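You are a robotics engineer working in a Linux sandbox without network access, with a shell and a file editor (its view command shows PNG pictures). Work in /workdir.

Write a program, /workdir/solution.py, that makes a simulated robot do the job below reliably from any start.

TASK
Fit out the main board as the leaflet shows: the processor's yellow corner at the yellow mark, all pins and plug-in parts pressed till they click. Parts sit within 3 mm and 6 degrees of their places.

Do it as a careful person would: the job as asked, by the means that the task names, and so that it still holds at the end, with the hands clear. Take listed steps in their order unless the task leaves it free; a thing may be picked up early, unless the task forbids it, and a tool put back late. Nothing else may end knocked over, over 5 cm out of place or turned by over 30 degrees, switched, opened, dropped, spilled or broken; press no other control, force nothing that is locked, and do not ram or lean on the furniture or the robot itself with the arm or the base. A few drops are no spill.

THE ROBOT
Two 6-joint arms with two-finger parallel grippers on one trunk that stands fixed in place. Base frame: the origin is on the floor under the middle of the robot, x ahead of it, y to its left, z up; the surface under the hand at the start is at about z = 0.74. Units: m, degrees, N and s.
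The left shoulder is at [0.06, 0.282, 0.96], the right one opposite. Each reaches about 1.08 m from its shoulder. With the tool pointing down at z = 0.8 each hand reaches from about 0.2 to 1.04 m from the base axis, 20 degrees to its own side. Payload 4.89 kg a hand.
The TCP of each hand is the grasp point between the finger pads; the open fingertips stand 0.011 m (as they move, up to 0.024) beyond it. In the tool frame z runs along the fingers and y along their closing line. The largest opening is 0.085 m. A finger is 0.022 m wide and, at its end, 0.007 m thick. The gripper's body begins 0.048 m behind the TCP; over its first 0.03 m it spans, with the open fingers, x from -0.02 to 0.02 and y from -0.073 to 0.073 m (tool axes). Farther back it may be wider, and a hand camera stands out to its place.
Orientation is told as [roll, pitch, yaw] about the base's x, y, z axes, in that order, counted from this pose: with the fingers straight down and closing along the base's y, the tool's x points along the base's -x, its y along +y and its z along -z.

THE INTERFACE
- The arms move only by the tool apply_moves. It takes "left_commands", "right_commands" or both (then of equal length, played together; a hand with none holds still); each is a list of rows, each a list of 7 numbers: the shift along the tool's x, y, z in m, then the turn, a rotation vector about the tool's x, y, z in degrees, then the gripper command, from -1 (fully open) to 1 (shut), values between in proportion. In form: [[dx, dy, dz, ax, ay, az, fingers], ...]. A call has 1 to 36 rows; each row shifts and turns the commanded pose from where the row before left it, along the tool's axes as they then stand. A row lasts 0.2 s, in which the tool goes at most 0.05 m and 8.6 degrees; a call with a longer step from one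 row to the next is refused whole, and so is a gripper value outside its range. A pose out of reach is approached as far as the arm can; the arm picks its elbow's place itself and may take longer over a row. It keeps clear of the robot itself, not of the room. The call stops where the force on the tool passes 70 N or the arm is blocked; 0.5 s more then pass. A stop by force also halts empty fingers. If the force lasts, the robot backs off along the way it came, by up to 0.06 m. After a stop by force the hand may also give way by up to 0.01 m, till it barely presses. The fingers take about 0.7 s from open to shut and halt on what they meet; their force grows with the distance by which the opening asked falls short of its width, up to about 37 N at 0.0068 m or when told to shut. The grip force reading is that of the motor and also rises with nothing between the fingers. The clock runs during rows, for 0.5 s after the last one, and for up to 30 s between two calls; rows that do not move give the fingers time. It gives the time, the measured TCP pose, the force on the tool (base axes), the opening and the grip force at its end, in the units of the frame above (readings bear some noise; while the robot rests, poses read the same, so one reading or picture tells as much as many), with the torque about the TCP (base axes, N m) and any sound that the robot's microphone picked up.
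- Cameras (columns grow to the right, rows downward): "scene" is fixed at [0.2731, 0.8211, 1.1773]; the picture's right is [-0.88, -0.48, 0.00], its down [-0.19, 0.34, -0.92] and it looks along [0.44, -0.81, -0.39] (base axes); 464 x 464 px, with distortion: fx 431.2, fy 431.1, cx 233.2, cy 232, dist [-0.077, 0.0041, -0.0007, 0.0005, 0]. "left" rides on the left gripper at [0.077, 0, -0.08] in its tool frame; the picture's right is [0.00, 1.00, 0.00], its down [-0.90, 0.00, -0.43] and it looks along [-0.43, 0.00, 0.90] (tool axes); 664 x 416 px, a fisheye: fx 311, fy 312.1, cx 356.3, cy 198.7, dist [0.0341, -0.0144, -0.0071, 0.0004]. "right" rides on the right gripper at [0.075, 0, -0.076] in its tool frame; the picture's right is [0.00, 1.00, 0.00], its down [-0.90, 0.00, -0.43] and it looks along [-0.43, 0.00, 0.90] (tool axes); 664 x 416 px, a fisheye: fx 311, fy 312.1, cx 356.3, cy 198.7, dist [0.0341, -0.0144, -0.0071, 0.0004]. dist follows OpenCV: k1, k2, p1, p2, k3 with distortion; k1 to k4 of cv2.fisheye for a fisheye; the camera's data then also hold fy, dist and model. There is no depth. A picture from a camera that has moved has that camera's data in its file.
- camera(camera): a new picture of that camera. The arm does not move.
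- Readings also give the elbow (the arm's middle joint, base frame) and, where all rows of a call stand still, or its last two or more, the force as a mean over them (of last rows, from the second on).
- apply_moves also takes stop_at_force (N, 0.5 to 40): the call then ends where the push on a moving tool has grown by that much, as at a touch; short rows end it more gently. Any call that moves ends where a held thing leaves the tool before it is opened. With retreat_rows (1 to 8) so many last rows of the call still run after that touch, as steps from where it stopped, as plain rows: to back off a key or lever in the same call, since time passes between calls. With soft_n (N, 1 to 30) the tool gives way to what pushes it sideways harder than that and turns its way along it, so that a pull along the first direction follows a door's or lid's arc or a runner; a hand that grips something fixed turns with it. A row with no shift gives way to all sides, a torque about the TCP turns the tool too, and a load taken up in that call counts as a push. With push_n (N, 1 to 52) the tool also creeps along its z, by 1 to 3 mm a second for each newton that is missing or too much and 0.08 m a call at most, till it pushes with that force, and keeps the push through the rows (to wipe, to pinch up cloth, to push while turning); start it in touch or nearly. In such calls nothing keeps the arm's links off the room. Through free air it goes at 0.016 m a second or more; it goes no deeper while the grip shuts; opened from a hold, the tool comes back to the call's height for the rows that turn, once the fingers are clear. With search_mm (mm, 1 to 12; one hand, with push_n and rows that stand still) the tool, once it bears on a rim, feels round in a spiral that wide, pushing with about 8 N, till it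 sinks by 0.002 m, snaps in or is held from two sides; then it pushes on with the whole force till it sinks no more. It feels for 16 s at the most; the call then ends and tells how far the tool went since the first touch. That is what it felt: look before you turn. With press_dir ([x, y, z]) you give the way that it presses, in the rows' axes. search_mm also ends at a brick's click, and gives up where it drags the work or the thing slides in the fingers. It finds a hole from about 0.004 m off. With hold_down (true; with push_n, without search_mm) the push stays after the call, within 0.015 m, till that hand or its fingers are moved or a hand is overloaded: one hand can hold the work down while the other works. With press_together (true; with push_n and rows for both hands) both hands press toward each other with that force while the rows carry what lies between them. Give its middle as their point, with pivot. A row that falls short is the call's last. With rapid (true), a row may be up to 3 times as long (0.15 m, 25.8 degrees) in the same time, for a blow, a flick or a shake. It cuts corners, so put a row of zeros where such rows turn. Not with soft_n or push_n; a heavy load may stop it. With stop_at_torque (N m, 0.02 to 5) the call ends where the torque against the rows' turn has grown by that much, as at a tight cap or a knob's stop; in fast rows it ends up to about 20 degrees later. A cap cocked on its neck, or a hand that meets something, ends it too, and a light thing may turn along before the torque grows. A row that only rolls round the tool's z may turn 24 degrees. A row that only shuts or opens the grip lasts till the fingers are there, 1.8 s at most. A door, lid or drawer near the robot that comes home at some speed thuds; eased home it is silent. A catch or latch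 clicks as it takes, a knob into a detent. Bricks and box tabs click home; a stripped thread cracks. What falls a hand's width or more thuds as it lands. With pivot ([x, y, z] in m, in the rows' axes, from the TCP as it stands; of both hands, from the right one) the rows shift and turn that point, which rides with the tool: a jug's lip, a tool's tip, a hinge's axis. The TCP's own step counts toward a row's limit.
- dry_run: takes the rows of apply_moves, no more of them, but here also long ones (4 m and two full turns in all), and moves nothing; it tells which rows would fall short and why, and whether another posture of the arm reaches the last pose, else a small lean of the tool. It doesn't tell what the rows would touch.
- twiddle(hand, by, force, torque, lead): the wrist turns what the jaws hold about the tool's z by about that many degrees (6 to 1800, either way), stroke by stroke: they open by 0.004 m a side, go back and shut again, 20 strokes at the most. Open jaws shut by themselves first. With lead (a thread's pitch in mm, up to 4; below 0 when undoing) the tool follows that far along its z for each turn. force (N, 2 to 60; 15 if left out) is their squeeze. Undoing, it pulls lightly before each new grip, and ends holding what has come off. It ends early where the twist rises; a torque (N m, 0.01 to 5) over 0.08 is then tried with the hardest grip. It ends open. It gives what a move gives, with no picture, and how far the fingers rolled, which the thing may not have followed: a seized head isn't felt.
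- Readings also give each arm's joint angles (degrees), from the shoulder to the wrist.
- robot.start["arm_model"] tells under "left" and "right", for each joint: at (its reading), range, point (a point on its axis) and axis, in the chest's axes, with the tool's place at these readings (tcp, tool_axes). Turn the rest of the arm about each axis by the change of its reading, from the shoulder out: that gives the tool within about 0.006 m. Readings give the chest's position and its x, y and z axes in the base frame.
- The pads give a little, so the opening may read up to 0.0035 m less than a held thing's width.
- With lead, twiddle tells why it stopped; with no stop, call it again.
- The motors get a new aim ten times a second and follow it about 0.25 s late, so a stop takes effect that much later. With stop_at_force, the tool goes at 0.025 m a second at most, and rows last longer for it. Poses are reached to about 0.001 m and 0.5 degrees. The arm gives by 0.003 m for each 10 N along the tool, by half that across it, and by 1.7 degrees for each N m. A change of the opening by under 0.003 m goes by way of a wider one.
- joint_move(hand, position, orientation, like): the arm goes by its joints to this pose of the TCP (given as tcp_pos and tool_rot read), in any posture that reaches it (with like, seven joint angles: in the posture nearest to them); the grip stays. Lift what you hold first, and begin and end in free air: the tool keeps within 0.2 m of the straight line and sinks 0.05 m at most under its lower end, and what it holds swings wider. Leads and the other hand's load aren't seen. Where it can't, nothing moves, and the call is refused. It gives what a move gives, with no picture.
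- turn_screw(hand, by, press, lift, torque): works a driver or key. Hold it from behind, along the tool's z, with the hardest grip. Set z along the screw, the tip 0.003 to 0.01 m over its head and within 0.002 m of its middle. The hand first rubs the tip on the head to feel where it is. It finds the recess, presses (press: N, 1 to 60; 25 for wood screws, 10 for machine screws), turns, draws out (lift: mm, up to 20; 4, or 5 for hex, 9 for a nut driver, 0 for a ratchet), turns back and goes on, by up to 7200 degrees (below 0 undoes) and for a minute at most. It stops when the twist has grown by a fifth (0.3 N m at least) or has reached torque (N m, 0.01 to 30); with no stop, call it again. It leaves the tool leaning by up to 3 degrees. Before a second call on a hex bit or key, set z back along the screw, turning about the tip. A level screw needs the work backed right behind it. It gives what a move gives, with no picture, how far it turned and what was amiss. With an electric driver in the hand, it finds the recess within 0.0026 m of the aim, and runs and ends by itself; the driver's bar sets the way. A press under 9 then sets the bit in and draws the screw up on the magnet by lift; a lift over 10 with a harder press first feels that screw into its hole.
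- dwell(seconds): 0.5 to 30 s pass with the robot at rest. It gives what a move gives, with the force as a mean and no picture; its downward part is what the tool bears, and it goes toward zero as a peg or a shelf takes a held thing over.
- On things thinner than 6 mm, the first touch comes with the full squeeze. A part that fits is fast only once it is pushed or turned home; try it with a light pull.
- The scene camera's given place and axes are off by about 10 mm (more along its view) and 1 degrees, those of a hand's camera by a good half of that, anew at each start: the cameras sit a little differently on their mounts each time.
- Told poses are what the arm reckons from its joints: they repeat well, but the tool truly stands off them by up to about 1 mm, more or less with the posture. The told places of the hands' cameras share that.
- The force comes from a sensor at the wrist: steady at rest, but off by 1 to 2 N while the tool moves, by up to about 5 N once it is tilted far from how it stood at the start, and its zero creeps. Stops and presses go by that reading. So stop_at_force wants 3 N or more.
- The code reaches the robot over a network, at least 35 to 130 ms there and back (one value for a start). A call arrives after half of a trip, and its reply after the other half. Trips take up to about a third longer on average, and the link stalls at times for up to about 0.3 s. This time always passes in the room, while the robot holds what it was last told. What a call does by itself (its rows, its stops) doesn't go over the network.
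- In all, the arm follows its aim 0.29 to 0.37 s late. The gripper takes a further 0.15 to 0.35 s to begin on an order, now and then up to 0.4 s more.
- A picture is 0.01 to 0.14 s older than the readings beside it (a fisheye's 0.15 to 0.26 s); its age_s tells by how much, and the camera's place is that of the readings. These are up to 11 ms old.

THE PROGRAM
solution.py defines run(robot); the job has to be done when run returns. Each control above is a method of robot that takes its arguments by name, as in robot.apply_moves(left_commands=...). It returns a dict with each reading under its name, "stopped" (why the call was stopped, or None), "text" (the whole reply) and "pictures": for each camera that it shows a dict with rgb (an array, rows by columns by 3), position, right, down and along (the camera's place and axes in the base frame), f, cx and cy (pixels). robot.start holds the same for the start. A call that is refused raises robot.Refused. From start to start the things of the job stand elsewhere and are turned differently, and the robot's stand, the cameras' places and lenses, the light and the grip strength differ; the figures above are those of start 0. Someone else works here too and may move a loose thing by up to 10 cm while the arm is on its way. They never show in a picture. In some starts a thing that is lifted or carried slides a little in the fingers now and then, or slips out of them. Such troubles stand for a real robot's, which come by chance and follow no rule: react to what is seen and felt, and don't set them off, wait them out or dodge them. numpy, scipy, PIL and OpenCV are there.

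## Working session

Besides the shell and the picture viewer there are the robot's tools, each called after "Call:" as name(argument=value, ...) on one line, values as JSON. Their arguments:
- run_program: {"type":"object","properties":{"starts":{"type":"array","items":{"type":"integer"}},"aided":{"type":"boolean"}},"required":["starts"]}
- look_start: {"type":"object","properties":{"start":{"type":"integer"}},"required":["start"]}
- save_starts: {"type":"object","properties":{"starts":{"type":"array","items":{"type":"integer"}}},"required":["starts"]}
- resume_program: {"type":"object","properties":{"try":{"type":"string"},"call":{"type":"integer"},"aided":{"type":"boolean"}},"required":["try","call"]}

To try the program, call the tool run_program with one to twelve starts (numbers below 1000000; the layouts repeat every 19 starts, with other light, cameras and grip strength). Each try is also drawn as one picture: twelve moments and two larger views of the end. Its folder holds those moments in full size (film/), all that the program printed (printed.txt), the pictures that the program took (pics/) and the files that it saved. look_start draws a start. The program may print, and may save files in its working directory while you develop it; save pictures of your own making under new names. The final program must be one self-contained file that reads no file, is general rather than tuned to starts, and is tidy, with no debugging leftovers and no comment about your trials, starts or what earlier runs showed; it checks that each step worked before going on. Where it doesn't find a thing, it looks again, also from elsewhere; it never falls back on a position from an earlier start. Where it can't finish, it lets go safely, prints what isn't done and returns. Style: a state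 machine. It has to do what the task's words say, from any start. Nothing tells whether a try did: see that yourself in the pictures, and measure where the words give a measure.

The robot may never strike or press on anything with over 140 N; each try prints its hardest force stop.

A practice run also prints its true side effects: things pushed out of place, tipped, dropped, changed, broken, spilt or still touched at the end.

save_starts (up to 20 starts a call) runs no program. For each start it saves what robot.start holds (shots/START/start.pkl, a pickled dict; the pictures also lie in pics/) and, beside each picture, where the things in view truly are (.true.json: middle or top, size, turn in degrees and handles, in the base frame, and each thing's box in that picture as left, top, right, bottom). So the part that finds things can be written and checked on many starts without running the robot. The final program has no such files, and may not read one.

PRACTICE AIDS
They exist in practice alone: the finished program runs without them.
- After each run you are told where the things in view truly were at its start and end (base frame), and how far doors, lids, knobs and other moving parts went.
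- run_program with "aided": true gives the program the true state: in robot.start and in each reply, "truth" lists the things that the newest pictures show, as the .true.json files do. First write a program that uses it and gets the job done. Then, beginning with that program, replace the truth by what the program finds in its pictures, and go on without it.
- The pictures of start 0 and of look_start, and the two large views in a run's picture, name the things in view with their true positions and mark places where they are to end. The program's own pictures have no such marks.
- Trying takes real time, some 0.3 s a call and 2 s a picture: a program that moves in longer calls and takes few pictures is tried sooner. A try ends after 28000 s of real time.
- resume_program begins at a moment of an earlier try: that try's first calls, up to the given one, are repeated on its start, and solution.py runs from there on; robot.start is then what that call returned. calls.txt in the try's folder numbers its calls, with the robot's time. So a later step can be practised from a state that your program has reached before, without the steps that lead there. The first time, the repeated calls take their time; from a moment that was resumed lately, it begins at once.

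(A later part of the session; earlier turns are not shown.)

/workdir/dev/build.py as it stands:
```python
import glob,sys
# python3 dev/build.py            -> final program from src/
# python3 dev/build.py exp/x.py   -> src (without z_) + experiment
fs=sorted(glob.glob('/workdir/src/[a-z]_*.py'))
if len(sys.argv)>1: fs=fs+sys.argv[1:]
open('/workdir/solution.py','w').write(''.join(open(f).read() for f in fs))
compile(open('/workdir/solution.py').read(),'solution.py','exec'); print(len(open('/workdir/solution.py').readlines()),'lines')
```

```bash
cd /workdir; python3 dev/build.py exp/log.py; cat dev/drops.py; df -h /workdir /tmp | cat; free -m
```

```text
2817 lines
import glob,re,sys
for f in sorted(glob.glob('/workdir/runs/'+sys.argv[1]+'/log.txt')):
    L=open(f).read().split('\n'); cur=None; out=[]
    def flush(t):
        if cur and (cur['drop'] or cur['rec'] or cur['skip']):
            bad=cur['skip'] or cur['rec']>(1 if cur['drop'] else 0) or cur['nudge'] or cur['survey'] or '-v' in sys.argv
            out.append('%s%s%s'%('*' if cur['drop'] else '',cur['name'][:9],'' if not bad else '[%.0f-%.0f r%d n%d sv%d sd%d%s]'%(cur['t'],t,cur['rec'],cur['nudge'],cur['survey'],cur['sd'],' SKIPPED' if cur['skip'] else '')))
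    for l in L:
        m=re.match(r' *([\d.]+) #\d+ (.*)',l)
        if not m: continue
        t,x=float(m.group(1)),m.group(2).strip()
        if x.startswith('== CHOOSE'):
            key=x.split(' cpu')[0]
            if not cur or key!=cur['key']:
                flush(t); n=re.search(r"\[\('([a-z ]+)",x); cur=dict(key=key,name=n.group(1) if n else 'review',t=t,drop=0,rec=0,nudge=0,survey=0,sd=0,skip=0)
        elif cur:
            for k,p in dict(drop='DROP ',rec='RECOVER',nudge='NUDGE',survey='SURVEY',sd='SET_DOWN',skip='SKIPPED').items(): cur[k]+=x.startswith(p)
    flush(t); s=open(f).read()
    print(f.split('/')[-2],'t%.0f snaps %d'%(t,s.count('heard: snap')),'CAPPED'*('CAPPED' in s),'CRASH'*('Traceback' in s),', '.join(out))
Filesystem      Size  Used Avail Use% Mounted on
/dev/vda        252G  6.4G   75G   8% /
/dev/vda        252G  6.4G   75G   8% /
               total        used        free      shared  buff/cache   available
Mem:            3984         387        3493          13         353        3597
Swap:              0           0           0
```

Call:
run_program(starts=[58,59,60,61,62,63,64,65,66,67], aided=true)

```text
start 58: the program ran to its end; ended at 1257 s after 570 calls; force stops 0; side effects: none; picture: runs/023_start58/film.png
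truly, at the start (base frame, m): main board middle [0.579, 0.036, 0.759], turned -92.0 degrees; processor middle [0.703, -0.132, 0.759], turned 0.0 degrees; finned cooler middle [0.683, -0.272, 0.761], turned 0.0 degrees; push pin middle [0.618, -0.126, 0.766], turned 90.0 degrees; push pin middle [0.504, -0.155, 0.747], turned -71.0 degrees; push pin middle [0.654, -0.161, 0.751], turned -138.0 degrees; push pin middle [0.604, -0.224, 0.751], turned -53.0 degrees; memory card middle [0.54, -0.182, 0.761], turned -90.0 degrees; memory card middle [0.575, -0.183, 0.761], turned -90.0 degrees; sound card middle [0.771, 0.335, 0.742], turned -56.0 degrees; network card middle [0.713, 0.204, 0.75], turned 148.0 degrees; square heat sink middle [0.759, 0.012, 0.75], turned -30.0 degrees; narrow heat sink middle [0.625, 0.349, 0.755], turned 152.0 degrees; disk module middle [0.586, 0.316, 0.766], turned -90.0 degrees; security module middle [0.587, 0.266, 0.76], turned -90.0 degrees; boot stick middle [0.587, 0.216, 0.766], turned -90.0 degrees
truly, at the end (base frame, m): main board middle [0.579, 0.036, 0.759], turned -92.0 degrees; finned cooler middle [0.598, 0.0, 0.786], turned -92.0 degrees; push pin middle [0.561, 0.038, 0.783], turned 118.0 degrees; push pin middle [0.634, -0.039, 0.783], turned 177.0 degrees; push pin middle [0.559, -0.037, 0.783], turned -18.0 degrees; push pin middle [0.636, 0.036, 0.783], turned -102.0 degrees; memory card middle [0.504, 0.002, 0.777], turned -92.0 degrees; memory card middle [0.528, 0.002, 0.777], turned -92.0 degrees; sound card middle [0.627, 0.129, 0.793], turned -92.0 degrees; network card middle [0.638, 0.09, 0.793], turned -92.0 degrees; square heat sink middle [0.564, 0.093, 0.771], turned -92.0 degrees; narrow heat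 sink middle [0.598, -0.065, 0.772], turned 88.0 degrees; disk module middle [0.503, 0.135, 0.781], turned -92.0 degrees; security module middle [0.502, 0.097, 0.775], turned -92.0 degrees; boot stick middle [0.535, 0.136, 0.781], turned -92.0 degrees; start button block middle [0.529, 0.098, 0.773], turned 88.0 degrees
push pin: the left hand fell short: it came too near the robot or the end of its reach
push pin: the left hand fell short: it came too near the robot or the end of its reach
push pin: the left hand fell short: it came too near the robot or the end of its reach
The board is fitted out.

start 59: the program ran to its end; ended at 1280 s after 564 calls; force stops 1, the hardest at 70 N; side effects: none; picture: runs/023_start59/film.png
truly, at the start (base frame, m): main board middle [0.696, 0.147, 0.759], turned -91.0 degrees; processor middle [0.752, -0.041, 0.759], turned 12.0 degrees; finned cooler middle [0.809, -0.148, 0.762], turned 18.0 degrees; push pin middle [0.646, -0.038, 0.749], turned 176.0 degrees; push pin middle [0.694, -0.068, 0.751], turned 101.0 degrees; push pin middle [0.714, -0.137, 0.751], turned -88.0 degrees; push pin middle [0.708, -0.095, 0.751], turned -25.0 degrees; memory card middle [0.605, -0.126, 0.761], turned -78.0 degrees; memory card middle [0.639, -0.119, 0.761], turned -78.0 degrees; sound card middle [0.812, 0.379, 0.745], turned -137.0 degrees; network card middle [0.45, 0.359, 0.742], turned 74.0 degrees; square heat sink middle [0.705, 0.37, 0.755], turned -159.0 degrees; narrow heat sink middle [0.516, 0.26, 0.751], turned 103.0 degrees; disk module middle [0.628, 0.418, 0.766], turned -90.0 degrees; security module middle [0.628, 0.368, 0.76], turned -90.0 degrees; boot stick middle [0.628, 0.318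, 0.766], turned -90.0 degrees
truly, at the end (base frame, m): main board middle [0.696, 0.147, 0.759], turned -91.0 degrees; finned cooler middle [0.716, 0.11, 0.786], turned 179.0 degrees; push pin middle [0.752, 0.073, 0.783], turned 135.0 degrees; push pin middle [0.677, 0.074, 0.783], turned 15.0 degrees; push pin middle [0.679, 0.149, 0.783], turned -105.0 degrees; push pin middle [0.754, 0.148, 0.783], turned 31.0 degrees; memory card middle [0.621, 0.112, 0.777], turned -91.0 degrees; memory card middle [0.645, 0.111, 0.777], turned -91.0 degrees; sound card middle [0.743, 0.24, 0.793], turned -91.0 degrees; network card middle [0.754, 0.202, 0.793], turned -91.0 degrees; square heat sink middle [0.68, 0.203, 0.771], turned -91.0 degrees; narrow heat sink middle [0.717, 0.046, 0.772], turned 89.0 degrees; disk module middle [0.618, 0.244, 0.781], turned -91.0 degrees; security module middle [0.618, 0.206, 0.775], turned -91.0 degrees; boot stick middle [0.65, 0.245, 0.781], turned -91.0 degrees; start button block middle [0.645, 0.207, 0.773], turned 89.0 degrees
push pin: the fingers did not close on the push pin as planned
The board is fitted out.

start 60: the program ran to its end; ended at 1258 s after 562 calls; force stops 0; side effects: none; picture: runs/023_start60/film.png
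truly, at the start (base frame, m): main board middle [0.618, 0.146, 0.759], turned -90.0 degrees; processor middle [0.677, -0.041, 0.759], turned -2.0 degrees; finned cooler middle [0.768, -0.144, 0.76], turned -108.0 degrees; push pin middle [0.598, -0.062, 0.751], turned 53.0 degrees; push pin middle [0.486, -0.045, 0.751], turned 132.0 degrees; push pin middle [0.579, -0.092, 0.751], turned -83.0 degrees; push pin middle [0.585, -0.203, 0.746], turned 111.0 degrees; memory card middle [0.513, -0.088, 0.761], turned -92.0 degrees; memory card middle [0.548, -0.089, 0.761], turned -92.0 degrees; sound card middle [0.702, 0.442, 0.749], turned 53.0 degrees; network card middle [0.802, 0.298, 0.742], turned -82.0 degrees; square heat sink middle [0.362, 0.467, 0.75], turned -27.0 degrees; narrow heat sink middle [0.691, 0.348, 0.756], turned -97.0 degrees; disk module middle [0.527, 0.441, 0.766], turned -87.0 degrees; security module middle [0.529, 0.391, 0.76], turned -87.0 degrees; boot stick middle [0.531, 0.341, 0.766], turned -87.0 degrees
truly, at the end (base frame, m): main board middle [0.618, 0.146, 0.759], turned -90.0 degrees; finned cooler middle [0.638, 0.11, 0.786], turned 0.0 degrees; push pin middle [0.6, 0.074, 0.783], turned -161.0 degrees; push pin middle [0.6, 0.147, 0.783], turned -154.0 degrees; push pin middle [0.676, 0.073, 0.783], turned -18.0 degrees; push pin middle [0.675, 0.148, 0.782], turned 15.0 degrees; memory card middle [0.544, 0.11, 0.777], turned -89.0 degrees; memory card middle [0.568, 0.11, 0.777], turned -90.0 degrees; sound card middle [0.662, 0.241, 0.793], turned -90.0 degrees; network card middle [0.675, 0.203, 0.793], turned -90.0 degrees; square heat sink middle [0.6, 0.202, 0.771], turned 0.0 degrees; narrow heat sink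 middle [0.64, 0.045, 0.772], turned 91.0 degrees; disk module middle [0.538, 0.242, 0.781], turned -89.0 degrees; security module middle [0.538, 0.204, 0.775], turned -90.0 degrees; boot stick middle [0.57, 0.244, 0.781], turned -89.0 degrees; start button block middle [0.565, 0.206, 0.773], turned -89.0 degrees
push pin: the fingers did not close on the push pin as planned
The board is fitted out.

start 61: the program ran to its end; ended at 1112 s after 525 calls; force stops 0; side effects: none; picture: runs/023_start61/film.png
truly, at the start (base frame, m): main board middle [0.576, 0.093, 0.759], turned -90.0 degrees; processor middle [0.647, -0.086, 0.759], turned 0.0 degrees; finned cooler middle [0.71, -0.199, 0.761], turned 107.0 degrees; push pin middle [0.421, -0.021, 0.746], turned -88.0 degrees; push pin middle [0.583, -0.155, 0.751], turned -180.0 degrees; push pin middle [0.627, -0.132, 0.751], turned -4.0 degrees; push pin middle [0.608, -0.256, 0.746], turned 67.0 degrees; memory card middle [0.485, -0.138, 0.761], turned -90.0 degrees; memory card middle [0.52, -0.138, 0.761], turned -90.0 degrees; sound card middle [0.385, 0.075, 0.741], turned 84.0 degrees; network card middle [0.463, 0.352, 0.75], turned 40.0 degrees; square heat sink middle [0.733, 0.374, 0.75], turned 112.0 degrees; narrow heat sink middle [0.73, 0.2, 0.751], turned 23.0 degrees; disk module middle [0.528, 0.368, 0.766], turned -90.0 degrees; security module middle [0.528, 0.318, 0.76], turned -90.0 degrees; boot stick middle [0.528, 0.268, 0.766], turned -90.0 degrees
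truly, at the end (base frame, m): main board middle [0.575, 0.092, 0.759], turned -89.0 degrees; finned cooler middle [0.596, 0.057, 0.786], turned 1.0 degrees; push pin middle [0.558, 0.093, 0.783], turned -2.0 degrees; push pin middle [0.634, 0.019, 0.783], turned 12.0 degrees; push pin middle [0.559, 0.018, 0.783], turned 10.0 degrees; push pin middle [0.633, 0.094, 0.783], turned -91.0 degrees; memory card middle [0.502, 0.055, 0.777], turned -89.0 degrees; memory card middle [0.526, 0.056, 0.777], turned -89.0 degrees; sound card middle [0.62, 0.187, 0.793], turned -89.0 degrees; network card middle [0.632, 0.149, 0.793], turned -89.0 degrees; square heat sink middle [0.558, 0.148, 0.771], turned 90.0 degrees; narrow heat sink middle [0.599, -0.009, 0.772], turned 91.0 degrees; disk module middle [0.495, 0.187, 0.781], turned -90.0 degrees; security module middle [0.496, 0.149, 0.775], turned -90.0 degrees; boot stick middle [0.527, 0.19, 0.781], turned -90.0 degrees; start button block middle [0.523, 0.152, 0.773], turned -90.0 degrees
The board is fitted out.

start 62: the program ran to its end; ended at 1201 s after 535 calls; force stops 0; side effects: none; picture: runs/023_start62/film.png
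truly, at the start (base frame, m): main board middle [0.67, 0.09, 0.759], turned -90.0 degrees; processor middle [0.753, -0.081, 0.759], turned 0.0 degrees; finned cooler middle [0.753, -0.163, 0.762], turned -90.0 degrees; push pin middle [0.431, 0.02, 0.746], turned -60.0 degrees; push pin middle [0.683, -0.135, 0.751], turned 115.0 degrees; push pin middle [0.533, -0.163, 0.746], turned 40.0 degrees; push pin middle [0.504, -0.17, 0.746], turned -1.0 degrees; memory card middle [0.591, -0.134, 0.761], turned -90.0 degrees; memory card middle [0.626, -0.134, 0.761], turned -90.0 degrees; sound card middle [0.779, 0.394, 0.746], turned 15.0 degrees; network card middle [0.496, 0.287, 0.742], turned -42.0 degrees; square heat sink middle [0.833, 0.021, 0.75], turned -163.0 degrees; narrow heat sink middle [0.829, 0.154, 0.751], turned -61.0 degrees; disk module middle [0.666, 0.377, 0.766], turned -88.0 degrees; security module middle [0.668, 0.327, 0.76], turned -88.0 degrees; boot stick middle [0.67, 0.277, 0.766], turned -88.0 degrees
truly, at the end (base frame, m): main board middle [0.67, 0.09, 0.759], turned -90.0 degrees; finned cooler middle [0.69, 0.054, 0.786], turned 0.0 degrees; push pin middle [0.652, 0.091, 0.783], turned -68.0 degrees; push pin middle [0.652, 0.016, 0.783], turned -103.0 degrees; push pin middle [0.727, 0.092, 0.783], turned -138.0 degrees; push pin middle [0.727, 0.016, 0.783], turned 171.0 degrees; memory card middle [0.596, 0.054, 0.777], turned -90.0 degrees; memory card middle [0.62, 0.054, 0.777], turned -90.0 degrees; sound card middle [0.715, 0.184, 0.793], turned -90.0 degrees; network card middle [0.727, 0.146, 0.793], turned -90.0 degrees; square heat sink middle [0.653, 0.146, 0.771], turned -90.0 degrees; narrow heat sink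 middle [0.692, -0.011, 0.772], turned 90.0 degrees; disk module middle [0.59, 0.186, 0.781], turned -90.0 degrees; security module middle [0.591, 0.148, 0.775], turned -90.0 degrees; boot stick middle [0.623, 0.188, 0.781], turned -90.0 degrees; start button block middle [0.618, 0.15, 0.773], turned 90.0 degrees
square heat sink: the square heat sink slipped out of the fingers
The board is fitted out.

start 63: the program ran to its end; ended at 1183 s after 545 calls; force stops 0; side effects: none; picture: runs/023_start63/film.png
truly, at the start (base frame, m): main board middle [0.62, 0.04, 0.759], turned -90.0 degrees; processor middle [0.664, -0.132, 0.759], turned -1.0 degrees; finned cooler middle [0.687, -0.262, 0.762], turned 92.0 degrees; push pin middle [0.465, -0.112, 0.746], turned 156.0 degrees; push pin middle [0.565, -0.127, 0.751], turned -11.0 degrees; push pin middle [0.582, -0.22, 0.751], turned -83.0 degrees; push pin middle [0.617, -0.253, 0.751], turned 151.0 degrees; memory card middle [0.501, -0.18, 0.761], turned -91.0 degrees; memory card middle [0.536, -0.181, 0.761], turned -91.0 degrees; sound card middle [0.793, 0.234, 0.744], turned -147.0 degrees; network card middle [0.439, 0.012, 0.742], turned -118.0 degrees; square heat sink middle [0.81, 0.315, 0.75], turned 71.0 degrees; narrow heat sink middle [0.378, 0.213, 0.751], turned 83.0 degrees; disk module middle [0.578, 0.318, 0.766], turned -90.0 degrees; security module middle [0.578, 0.268, 0.76], turned -90.0 degrees; boot stick middle [0.578, 0.218, 0.766], turned -90.0 degrees
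truly, at the end (base frame, m): main board middle [0.62, 0.04, 0.759], turned -90.0 degrees; finned cooler middle [0.64, 0.004, 0.786], turned 90.0 degrees; push pin middle [0.602, -0.034, 0.783], turned -93.0 degrees; push pin middle [0.678, 0.042, 0.783], turned 15.0 degrees; push pin middle [0.677, -0.033, 0.783], turned 108.0 degrees; push pin middle [0.602, 0.042, 0.783], turned -57.0 degrees; memory card middle [0.57, 0.004, 0.777], turned -90.0 degrees; memory card middle [0.546, 0.004, 0.777], turned -90.0 degrees; sound card middle [0.665, 0.134, 0.793], turned -90.0 degrees; network card middle [0.677, 0.096, 0.793], turned -90.0 degrees; square heat sink middle [0.603, 0.096, 0.771], turned 90.0 degrees; narrow heat sink middle [0.642, -0.061, 0.772], turned 90.0 degrees; disk module middle [0.541, 0.136, 0.781], turned -90.0 degrees; security module middle [0.541, 0.098, 0.775], turned -90.0 degrees; boot stick middle [0.573, 0.138, 0.781], turned -90.0 degrees; start button block middle [0.568, 0.1, 0.773], turned -90.0 degrees
The board is fitted out.

start 64: the program ran to its end; ended at 1178 s after 530 calls; force stops 0; side effects: none; picture: runs/023_start64/film.png
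truly, at the start (base frame, m): main board middle [0.567, 0.091, 0.759], turned -89.0 degrees; processor middle [0.616, -0.085, 0.759], turned 12.0 degrees; finned cooler middle [0.669, -0.188, 0.762], turned -155.0 degrees; push pin middle [0.536, -0.045, 0.746], turned -88.0 degrees; push pin middle [0.57, -0.109, 0.751], turned -69.0 degrees; push pin middle [0.565, -0.147, 0.751], turned -6.0 degrees; push pin middle [0.447, -0.223, 0.749], turned -62.0 degrees; memory card middle [0.468, -0.169, 0.761], turned -78.0 degrees; memory card middle [0.502, -0.162, 0.761], turned -78.0 degrees; sound card middle [0.643, 0.378, 0.75], turned 102.0 degrees; network card middle [0.721, 0.146, 0.742], turned 121.0 degrees; square heat sink middle [0.371, 0.01, 0.75], turned 4.0 degrees; narrow heat sink middle [0.741, 0.274, 0.751], turned 11.0 degrees; disk module middle [0.509, 0.372, 0.766], turned -83.0 degrees; security module middle [0.516, 0.323, 0.76], turned -83.0 degrees; boot stick middle [0.522, 0.273, 0.766], turned -83.0 degrees
truly, at the end (base frame, m): main board middle [0.566, 0.091, 0.759], turned -89.0 degrees; finned cooler middle [0.587, 0.056, 0.786], turned 91.0 degrees; push pin middle [0.624, 0.094, 0.783], turned 38.0 degrees; push pin middle [0.549, 0.092, 0.783], turned 156.0 degrees; push pin middle [0.55, 0.017, 0.783], turned -15.0 degrees; push pin middle [0.625, 0.018, 0.783], turned 13.0 degrees; memory card middle [0.517, 0.054, 0.777], turned -89.0 degrees; memory card middle [0.493, 0.054, 0.777], turned -89.0 degrees; sound card middle [0.61, 0.186, 0.793], turned -89.0 degrees; network card middle [0.623, 0.148, 0.793], turned -89.0 degrees; square heat sink middle [0.548, 0.147, 0.771], turned 91.0 degrees; narrow heat sink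 middle [0.59, -0.009, 0.772], turned -89.0 degrees; disk module middle [0.485, 0.186, 0.781], turned -89.0 degrees; security module middle [0.486, 0.148, 0.775], turned -89.0 degrees; boot stick middle [0.517, 0.188, 0.781], turned -89.0 degrees; start button block middle [0.513, 0.15, 0.773], turned -90.0 degrees
The board is fitted out.

start 65: the program ran to its end; ended at 1349 s after 619 calls; force stops 0; side effects: none; picture: runs/023_start65/film.png
truly, at the start (base frame, m): main board middle [0.684, 0.036, 0.759], turned -86.0 degrees; processor middle [0.747, -0.136, 0.759], turned 0.0 degrees; finned cooler middle [0.807, -0.246, 0.762], turned -135.0 degrees; push pin middle [0.654, -0.121, 0.751], turned -76.0 degrees; push pin middle [0.556, -0.153, 0.749], turned -86.0 degrees; push pin middle [0.694, -0.178, 0.751], turned -29.0 degrees; push pin middle [0.497, -0.166, 0.746], turned -50.0 degrees; memory card middle [0.585, -0.188, 0.761], turned -90.0 degrees; memory card middle [0.62, -0.188, 0.761], turned -90.0 degrees; sound card middle [0.849, -0.012, 0.741], turned -79.0 degrees; network card middle [0.474, 0.23, 0.742], turned 147.0 degrees; square heat sink middle [0.875, 0.339, 0.75], turned -26.0 degrees; narrow heat sink middle [0.481, 0.373, 0.751], turned -11.0 degrees; disk module middle [0.628, 0.318, 0.766], turned -90.0 degrees; security module middle [0.628, 0.268, 0.76], turned -90.0 degrees; boot stick middle [0.628, 0.218, 0.766], turned -90.0 degrees
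truly, at the end (base frame, m): main board middle [0.684, 0.036, 0.759], turned -87.0 degrees; finned cooler middle [0.706, 0.002, 0.786], turned 94.0 degrees; push pin middle [0.671, -0.038, 0.783], turned 1.0 degrees; push pin middle [0.742, 0.041, 0.783], turned -50.0 degrees; push pin middle [0.666, 0.037, 0.783], turned 77.0 degrees; push pin middle [0.746, -0.034, 0.783], turned -91.0 degrees; memory card middle [0.612, -0.004, 0.777], turned -87.0 degrees; memory card middle [0.636, -0.003, 0.777], turned -87.0 degrees; sound card middle [0.724, 0.133, 0.793], turned -86.0 degrees; network card middle [0.738, 0.096, 0.793], turned -87.0 degrees; square heat sink middle [0.663, 0.091, 0.771], turned 4.0 degrees; narrow heat sink middle [0.712, -0.063, 0.772], turned -86.0 degrees; disk module middle [0.599, 0.127, 0.781], turned -87.0 degrees; security module middle [0.601, 0.089, 0.775], turned -87.0 degrees; boot stick middle [0.631, 0.131, 0.781], turned -87.0 degrees; start button block middle [0.628, 0.093, 0.773], turned 93.0 degrees
processor: the fingers did not close on the processor as planned
processor: there is no room to take the processor
push pin: the push pin slipped out of the fingers
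buzzer: the buzzer slipped out of the fingers
The board is fitted out.

start 66: the program ran to its end; ended at 1262 s after 565 calls; force stops 0; side effects: none; picture: runs/023_start66/film.png
truly, at the start (base frame, m): main board middle [0.62, 0.04, 0.759], turned -90.0 degrees; processor middle [0.746, -0.14, 0.759], turned 1.0 degrees; finned cooler middle [0.523, -0.157, 0.76], turned 0.0 degrees; push pin middle [0.661, -0.091, 0.746], turned 83.0 degrees; push pin middle [0.65, -0.204, 0.751], turned 157.0 degrees; push pin middle [0.696, -0.174, 0.751], turned -56.0 degrees; push pin middle [0.704, -0.269, 0.751], turned -161.0 degrees; memory card middle [0.585, -0.196, 0.761], turned -89.0 degrees; memory card middle [0.62, -0.195, 0.761], turned -89.0 degrees; sound card middle [0.787, 0.252, 0.741], turned -95.0 degrees; network card middle [0.623, 0.305, 0.749], turned -96.0 degrees; square heat sink middle [0.763, 0.003, 0.75], turned 140.0 degrees; narrow heat sink middle [0.419, 0.042, 0.751], turned 38.0 degrees; disk module middle [0.573, 0.339, 0.766], turned -96.0 degrees; security module middle [0.568, 0.289, 0.76], turned -96.0 degrees; boot stick middle [0.563, 0.239, 0.766], turned -96.0 degrees
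truly, at the end (base frame, m): main board middle [0.62, 0.04, 0.759], turned -90.0 degrees; finned cooler middle [0.64, 0.005, 0.786], turned 90.0 degrees; push pin middle [0.677, 0.042, 0.782], turned 15.0 degrees; push pin middle [0.602, -0.033, 0.783], turned -79.0 degrees; push pin middle [0.602, 0.041, 0.783], turned 175.0 degrees; push pin middle [0.677, -0.033, 0.783], turned 87.0 degrees; memory card middle [0.546, 0.004, 0.777], turned -90.0 degrees; memory card middle [0.57, 0.004, 0.777], turned -90.0 degrees; sound card middle [0.665, 0.134, 0.793], turned -90.0 degrees; network card middle [0.677, 0.096, 0.793], turned -90.0 degrees; square heat sink middle [0.602, 0.096, 0.771], turned 90.0 degrees; narrow heat sink middle [0.642, -0.061, 0.772], turned 91.0 degrees; disk module middle [0.54, 0.136, 0.781], turned -90.0 degrees; security module middle [0.54, 0.098, 0.775], turned -90.0 degrees; boot stick middle [0.572, 0.138, 0.781], turned -90.0 degrees; start button block middle [0.567, 0.1, 0.773], turned 90.0 degrees
push pin: the fingers did not close on the push pin as planned
The board is fitted out.

start 67: the program ran to its end; ended at 1173 s after 536 calls; force stops 0; side effects: none; picture: runs/023_start67/film.png
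truly, at the start (base frame, m): main board middle [0.722, 0.049, 0.759], turned -86.0 degrees; processor middle [0.797, -0.136, 0.759], turned 0.0 degrees; finned cooler middle [0.808, -0.239, 0.762], turned 114.0 degrees; push pin middle [0.592, -0.167, 0.747], turned 94.0 degrees; push pin middle [0.582, -0.102, 0.746], turned 7.0 degrees; push pin middle [0.712, -0.207, 0.766], turned 90.0 degrees; push pin middle [0.583, -0.303, 0.746], turned 155.0 degrees; memory card middle [0.635, -0.188, 0.761], turned -90.0 degrees; memory card middle [0.67, -0.188, 0.761], turned -90.0 degrees; sound card middle [0.853, 0.277, 0.745], turned 122.0 degrees; network card middle [0.475, 0.211, 0.742], turned 110.0 degrees; square heat sink middle [0.739, 0.358, 0.753], turned 91.0 degrees; narrow heat sink middle [0.523, 0.313, 0.751], turned 123.0 degrees; disk module middle [0.665, 0.326, 0.766], turned -92.0 degrees; security module middle [0.664, 0.276, 0.76], turned -92.0 degrees; boot stick middle [0.662, 0.226, 0.766], turned -92.0 degrees
truly, at the end (base frame, m): main board middle [0.722, 0.048, 0.759], turned -86.0 degrees; finned cooler middle [0.744, 0.014, 0.786], turned -176.0 degrees; push pin middle [0.709, -0.024, 0.783], turned -176.0 degrees; push pin middle [0.779, 0.054, 0.783], turned -99.0 degrees; push pin middle [0.704, 0.049, 0.783], turned 124.0 degrees; push pin middle [0.785, -0.021, 0.783], turned -164.0 degrees; memory card middle [0.651, 0.008, 0.777], turned -86.0 degrees; memory card middle [0.674, 0.009, 0.777], turned -86.0 degrees; sound card middle [0.761, 0.145, 0.793], turned -86.0 degrees; network card middle [0.776, 0.108, 0.793], turned -86.0 degrees; square heat sink middle [0.701, 0.103, 0.771], turned 93.0 degrees; narrow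 heat sink middle [0.751, -0.051, 0.772], turned -87.0 degrees; disk module middle [0.637, 0.139, 0.781], turned -86.0 degrees; security module middle [0.639, 0.101, 0.775], turned -86.0 degrees; boot stick middle [0.669, 0.143, 0.781], turned -86.0 degrees; start button block middle [0.666, 0.105, 0.773], turned 93.0 degrees
sound card: the sound card slipped out of the fingers
The board is fitted out.
```

```bash
cd /workdir; python3 dev/drops.py '023_*' | cut -c1-250; grep -h " lift " runs/023_*/log.txt | sed 's/.*lift //' | python3 -c "
import sys,collections
d=collections.defaultdict(list)
for l in sys.stdin:
    *n,v=l.split(); d[' '.join(n)].append(float(v))
for n,v in d.items(): print(n,len(v),'min %.1f max %.1f mean %.1f'%(min(v),max(v),sum(v)/len(v)))
"
```

```text
023_start58 t1257 snaps 16   push pin[379-616 r3 n0 sv1 sd1]
023_start59 t1280 snaps 16   push pin[291-445 r1 n0 sv0 sd1]
023_start60 t1258 snaps 16   push pin[282-430 r1 n0 sv0 sd1]
023_start61 t1112 snaps 16   
023_start62 t1201 snaps 16   square he[568-635 r1 n0 sv0 sd0]
023_start63 t1183 snaps 16   
023_start64 t1178 snaps 16   
023_start65 t1349 snaps 16   processor[82-262 r2 n1 sv0 sd0], push pin[305-385 r1 n0 sv0 sd0], buzzer[743-889 r1 n0 sv0 sd0]
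023_start66 t1262 snaps 16   push pin[443-589 r1 n1 sv0 sd0]
023_start67 t1173 snaps 16   sound car[931-1039 r1 n0 sv0 sd0]
processor 11 min -0.4 max 1.7 mean 0.7
cooler 10 min 0.9 max 1.8 mean 1.4
push pin 45 min -0.2 max 1.3 mean 0.5
narrow heat sink 10 min 0.3 max 1.2 mean 0.7
square heat sink 10 min 0.1 max 1.6 mean 0.8
switch 10 min -0.2 max 1.4 mean 0.6
buzzer 11 min -0.2 max 1.2 mean 0.4
coin cell 10 min -0.1 max 1.3 mean 0.5
disk module 10 min 0.1 max 1.4 mean 0.8
boot stick 10 min -0.1 max 1.0 mean 0.6
security module 10 min -0.2 max 1.2 mean 0.5
memory card 20 min 0.0 max 1.6 mean 0.7
sound card 11 min 0.5 max 1.9 mean 1.2
network card 10 min 0.6 max 1.5 mean 1.0
```

```bash
cd /workdir; cat dev/lt.sh; sh dev/lt.sh 023_start59 285 450 | cut -c1-260 | head -90
```

```text
# lt.sh RUN t0 t1
awk -v a=$2 -v b=$3 '$1+0>=a && $1+0<=b' /workdir/runs/$1/log.txt
  286.6 #126      l 6 {'push_n': 22, 'soft_n': 4} moved (-0.1 -0.1 -4.0) at (0.1 -0.4 0.0)(-0.4 0.2 0.2) F (-4.1 0.7 22.6) op 12.4/0.0  ['heard: snap']
  286.6 #126   RELEASE  
  288.8 #127      l 3 {} moved (-0.1 0.0 0.1)  F (-0.8 -0.7 0.5) op 25.2/25.4  
  290.9 #128   VERIFY  
  290.9 #130    anchor (-0.2 -0.3 0.0)(0.0 0.0 -0.0) ['(0.0 0.0 0.8)(-0.1 -0.1 -0.0)', '(-0.8 -1.1 0.2)(0.0 -0.1 -0.2)'] elev [62, 35] dist [157, 200]
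  290.9 #130    fitted push pin beside 0.4 height 0.9 tilt 0.8 (0.2 -0.3 0.9)(-0.8 0.1 -0.0) ev10 score 0.42/74 truth(0.7 0.2 0.8) tilt 1/1
  290.9 #130 == CHOOSE  [('push pin', (72.5, 57.5, 0.7))] cpu 74 mem 387
  290.9 #130   LOOK  
  290.9 #130    plan right 25.5 [w9 tip(-0,0,12) v2.3 t24 g2.5 s0.0 c15.9] HO [w13 tip(-9,0,29) v7.0 t0 g6.5 s0.0 c2.8]
  297.8 #132   APPROACH  
  299.8 #133      r 3 {} moved (0.0 0.0 -0.1)  F (1.0 -0.4 -0.4) op 14.4/13.8  
  307.6 #136    sight True  (-0.1 0.0 2.1)(-8.6 -82.3 13.1) ev11 score 0.44/143 truth(0.0 0.5 -1.1) tilt 98/98
  307.6 #136    plan right 27.6 [w13 tip(-0,-4,32) v4.6 t24 g6.5 s0.0 c5.6]
  307.6 #136   APPROACH  
  312.1 #137      r 3 {} moved (0.0 0.0 0.0)  F (-0.2 0.7 -0.1) op 25.2/25.6  
  313.5 #139    sight True  (0.0 0.4 -0.0)(-0.1 -4.4 0.6) ev12 score 0.42/201 truth(-0.0 0.1 -1.1) tilt 98/98
  313.5 #139    plan right 24.2 [w9 tip(-0,-0,12) v2.3 t23 g2.5 s0.0 c14.6] HO [w13 tip(-0,-9,29) v7.0 t0 g6.5 s0.0 c2.8]
  313.5 #139   APPROACH  
  319.0 #140      r 3 {} moved (1.0 0.5 0.3)  F (-0.3 1.0 0.4) op 14.4/13.8  
  320.4 #142    sight True  (0.1 0.2 -0.1)(-0.5 -5.3 0.6) ev13 score 0.39/201 truth(-0.1 -0.1 -1.1) tilt 98/98
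  320.4 #142    plan right 22.4 [w9 tip(0,-4,14) v3.5 t11 g2.5 s0.0 c12.7] HO [w13 tip(-0,0,34) v4.6 t0 g6.5 s0.0 c3.7]
  320.4 #142   PICK  
  333.6 #145      r 8 {'stop_at_force': 5} moved (2.1 -4.1 -27.3)  F (0.0 1.0 0.8) op 14.4/13.8 stopped in row 8 (right hand): TOUCH; the commanded pose now lies on the row's line, as far along as t 
  334.9 #146      r 5 {'stop_at_force': 4} moved (0.1 0.0 0.0)  F (-0.4 0.5 1.1) op 14.4/13.8 stopped in row 3 (right hand): TOUCH; the commanded pose now lies on the row's line, as far along as t 
  337.3 #148      r 3 {} moved (1.1 0.7 4.0)  F (-0.3 0.4 1.3) op 0.0/0.0 stopped in row 1 (right hand): the force on the tool passed its limit at 70 N (the readings are from after the stop); the commanded pose is now the me 
  339.1 #149      r 3 {} moved (-0.4 0.0 0.0)  F (-0.1 0.5 -0.2) op 14.0/13.8  
  339.1 #149   RECOVER the fingers did not close on the push pin as planned 
  340.9 #150 == CHOOSE  [('push pin', (72.5, 57.5, 0.7))] cpu 87 mem 387
  340.9 #150   LOOK  
  340.9 #150    plan right 24.2 [w9 tip(0,-4,14) v3.5 t11 g2.5 s0.3 c14.5] HO [w13 tip(-0,0,34) v4.6 t0 g6.5 s0.0 c3.7]
  345.8 #152   APPROACH  
  352.2 #154    sight True  (-2.0 -0.8 -0.3)(-0.3 7.9 -0.9) ev14 score 0.48/135 truth(-0.1 -0.3 -0.8) tilt 99/98
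  352.2 #154    plan right 28.5 [w13 tip(-0,-4,39) v4.1 t9 g6.5 s0.0 c6.5]
  352.2 #154   APPROACH  
  356.8 #155      r 3 {} moved (0.0 0.0 -0.9)  F (-0.4 0.5 0.4) op 25.9/25.6  
  358.7 #157    sight True  (-0.0 0.1 -0.0)(1.6 6.3 -0.2) ev15 score 0.44/208 truth(-0.1 -0.3 -0.7) tilt 98/98
  358.7 #157    plan right 30.5 [w13 tip(-0,-2,33) v2.9 t24 g6.5 s0.0 c8.5]
  358.7 #157   PICK  
  366.3 #159      r 7 {'stop_at_force': 5} moved (-3.3 -11.1 -26.1)  F (-0.5 1.0 0.1) op 25.9/25.6  
  367.7 #160      r 4 {'stop_at_force': 4} moved (-0.3 -0.8 -1.4)  F (-1.0 1.4 0.4) op 25.9/25.6 stopped in row 4 (right hand): TOUCH; the commanded pose now lies on the row's line, as far along as t 
  370.8 #162      r 3 {} moved (-0.1 0.1 0.8)  F (-0.5 1.1 -0.1) op 12.8/0.0  
  373.1 #163      lift push pin 0.8
  373.1 #163   CARRY  
  373.1 #163   SET_DOWN  
  379.1 #165      r 11 {'stop_at_force': 3.5} moved (-0.3 -0.2 -24.3) at (-274.7 -252.8 -7.3)(-82.8 -66.4 -63.7) F (-0.2 0.9 1.0) op 12.8/0.0 stopped in row 10 (right hand): TOUCH; the commanded pose now lies on the row's line, as far along as  
  381.0 #166      r 3 {} moved (0.0 0.0 -0.1)  F (-0.6 1.4 0.1) op 26.5/25.8  
  383.3 #167   LOOK  
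  383.3 #167    plan right 14.6 [w4 tip(0,-6,0) v6.1 t10 g6.5 s0.0 c7.0] HO [w13 tip(-0,-0,26) v8.8 t0 g6.5 s0.0 c1.6]
  387.9 #169   APPROACH  
  389.8 #170      r 3 {} moved (0.0 0.0 0.1)  F (-0.2 -0.5 0.5) op 17.3/17.2  
  393.1 #172    sight True  (-0.6 -0.7 -2.3)(7.4 -6.2 -0.1) ev16 score 0.49/147 truth(-0.4 0.7 0.2) tilt 90/90
  393.1 #172    plan right 14.3 [w13 tip(0,0,25) v5.4 t45 g6.5 s0.0 c8.6]
  393.1 #172   APPROACH  
  396.3 #173      r 3 {} moved (-0.1 -0.1 0.0)  F (-0.6 0.7 0.2) op 25.2/25.6  
  399.1 #175    sight True  (-0.0 -0.0 -0.1)(0.6 2.8 -0.2) ev17 score 0.52/172 truth(-0.3 0.7 0.2) tilt 90/90
  399.1 #175    plan right 15.8 [w4 tip(0,-4,0) v4.3 t4 g6.5 s0.0 c8.2] HO [w13 tip(-0,-0,26) v8.8 t0 g6.5 s0.0 c1.6]
  399.1 #175   APPROACH  
  402.9 #176      r 3 {} moved (0.0 0.1 0.1)  F (-0.3 1.7 0.3) op 17.3/17.2  
  405.8 #178    sight True  (-0.0 -0.1 -0.0)(-0.5 -5.3 -0.2) ev18 score 0.55/183 truth(-0.3 0.8 0.3) tilt 90/90
  405.8 #178    plan right 14.4 [w13 tip(0,0,25) v5.4 t45 g6.5 s0.0 c8.7]
  405.8 #178   PICK  
  408.8 #179      r 3 {} moved (0.0 0.1 0.0)  F (-0.5 0.2 0.4) op 25.2/25.6  
  416.3 #182      r 9 {'stop_at_force': 5} moved (-2.3 -23.9 -24.6)  F (0.1 1.6 0.9) op 25.2/25.6 stopped in row 9 (right hand): TOUCH; the commanded pose now lies on the row's line, as far along as t 
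  418.2 #183      r 3 {} moved (0.0 0.1 0.1)  F (-0.2 2.2 0.2) op 12.4/0.0  
  420.6 #184      lift push pin 0.6
  420.6 #184   CARRY  
  420.6 #184   ALIGN  w13 tip(1,-0,27) v5.4 t45 g6.5 s0.0 c5.7
  431.8 #189    anchor (-0.1 0.4 0.0)(0.0 0.0 0.0) ['(-0.0 0.0 0.3)(-0.1 -0.0 -0.0)', '(0.4 1.5 0.5)(0.1 -0.4 0.2)'] elev [82, 26] dist [159, 170]
  431.8 #189    load True (-0.8 0.1 -1.1)(-0.0 0.5 0.1) ev19 score 0.26/64 truth(0.3 0.9 0.7) tilt 1/0
  431.8 #189   SEAT  
  436.9 #191      r 14 {'stop_at_force': 4} moved (-0.6 -0.4 -9.1) at (-0.2 -0.3 8.1)(0.3 -0.1 0.0) F (0.7 -1.8 0.0) op 12.4/0.0 stopped in row 8 (right hand): TOUCH; the commanded pose now lies on the row's line, as far along as t 
  439.0 #192      r 7 {'push_n': 13, 'soft_n': 2} moved (0.0 -0.4 -4.1) at (-0.4 0.0 4.3)(1.2 0.0 0.4) F (-2.0 -2.3 12.9) op 12.4/0.0  
  441.0 #193      r 6 {'push_n': 22, 'soft_n': 4} moved (-0.1 -0.1 -4.3) at (-0.3 0.3 0.2)(1.7 -0.2 0.4) F (-0.7 -1.8 22.0) op 12.4/0.0  ['heard: snap']
  441.0 #193   RELEASE  
  443.2 #194      r 3 {} moved (0.0 -0.1 0.1)  F (0.6 -1.8 0.3) op 25.2/25.4  
  445.4 #195   VERIFY  
  445.4 #197    anchor (-0.1 0.3 0.0)(0.0 0.0 0.1) ['(0.0 -0.0 0.4)(-0.2 -0.1 -0.0)', '(0.3 1.7 0.4)(0.1 -0.4 0.3)'] elev [71, 28] dist [162, 172]
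  445.4 #197    fitted push pin beside 0.4 height 0.7 tilt 1.0 (0.1 0.4 0.6)(1.0 -0.4 0.0) ev20 score 0.38/92 truth(0.6 -1.1 1.1) tilt 1/0
  445.4 #197 == CHOOSE  [('push pin', (72.5, -17.5, 0.7))] cpu 103 mem 387
  445.4 #197   LOOK  
  445.4 #197    plan right 32.4 [w9 tip(5,-0,24) v2.3 t45 g2.5 s0.0 c23.1] HO [w13 tip(-9,0,33) v6.4 t15 g6.5 s0.0 c3.3]
```

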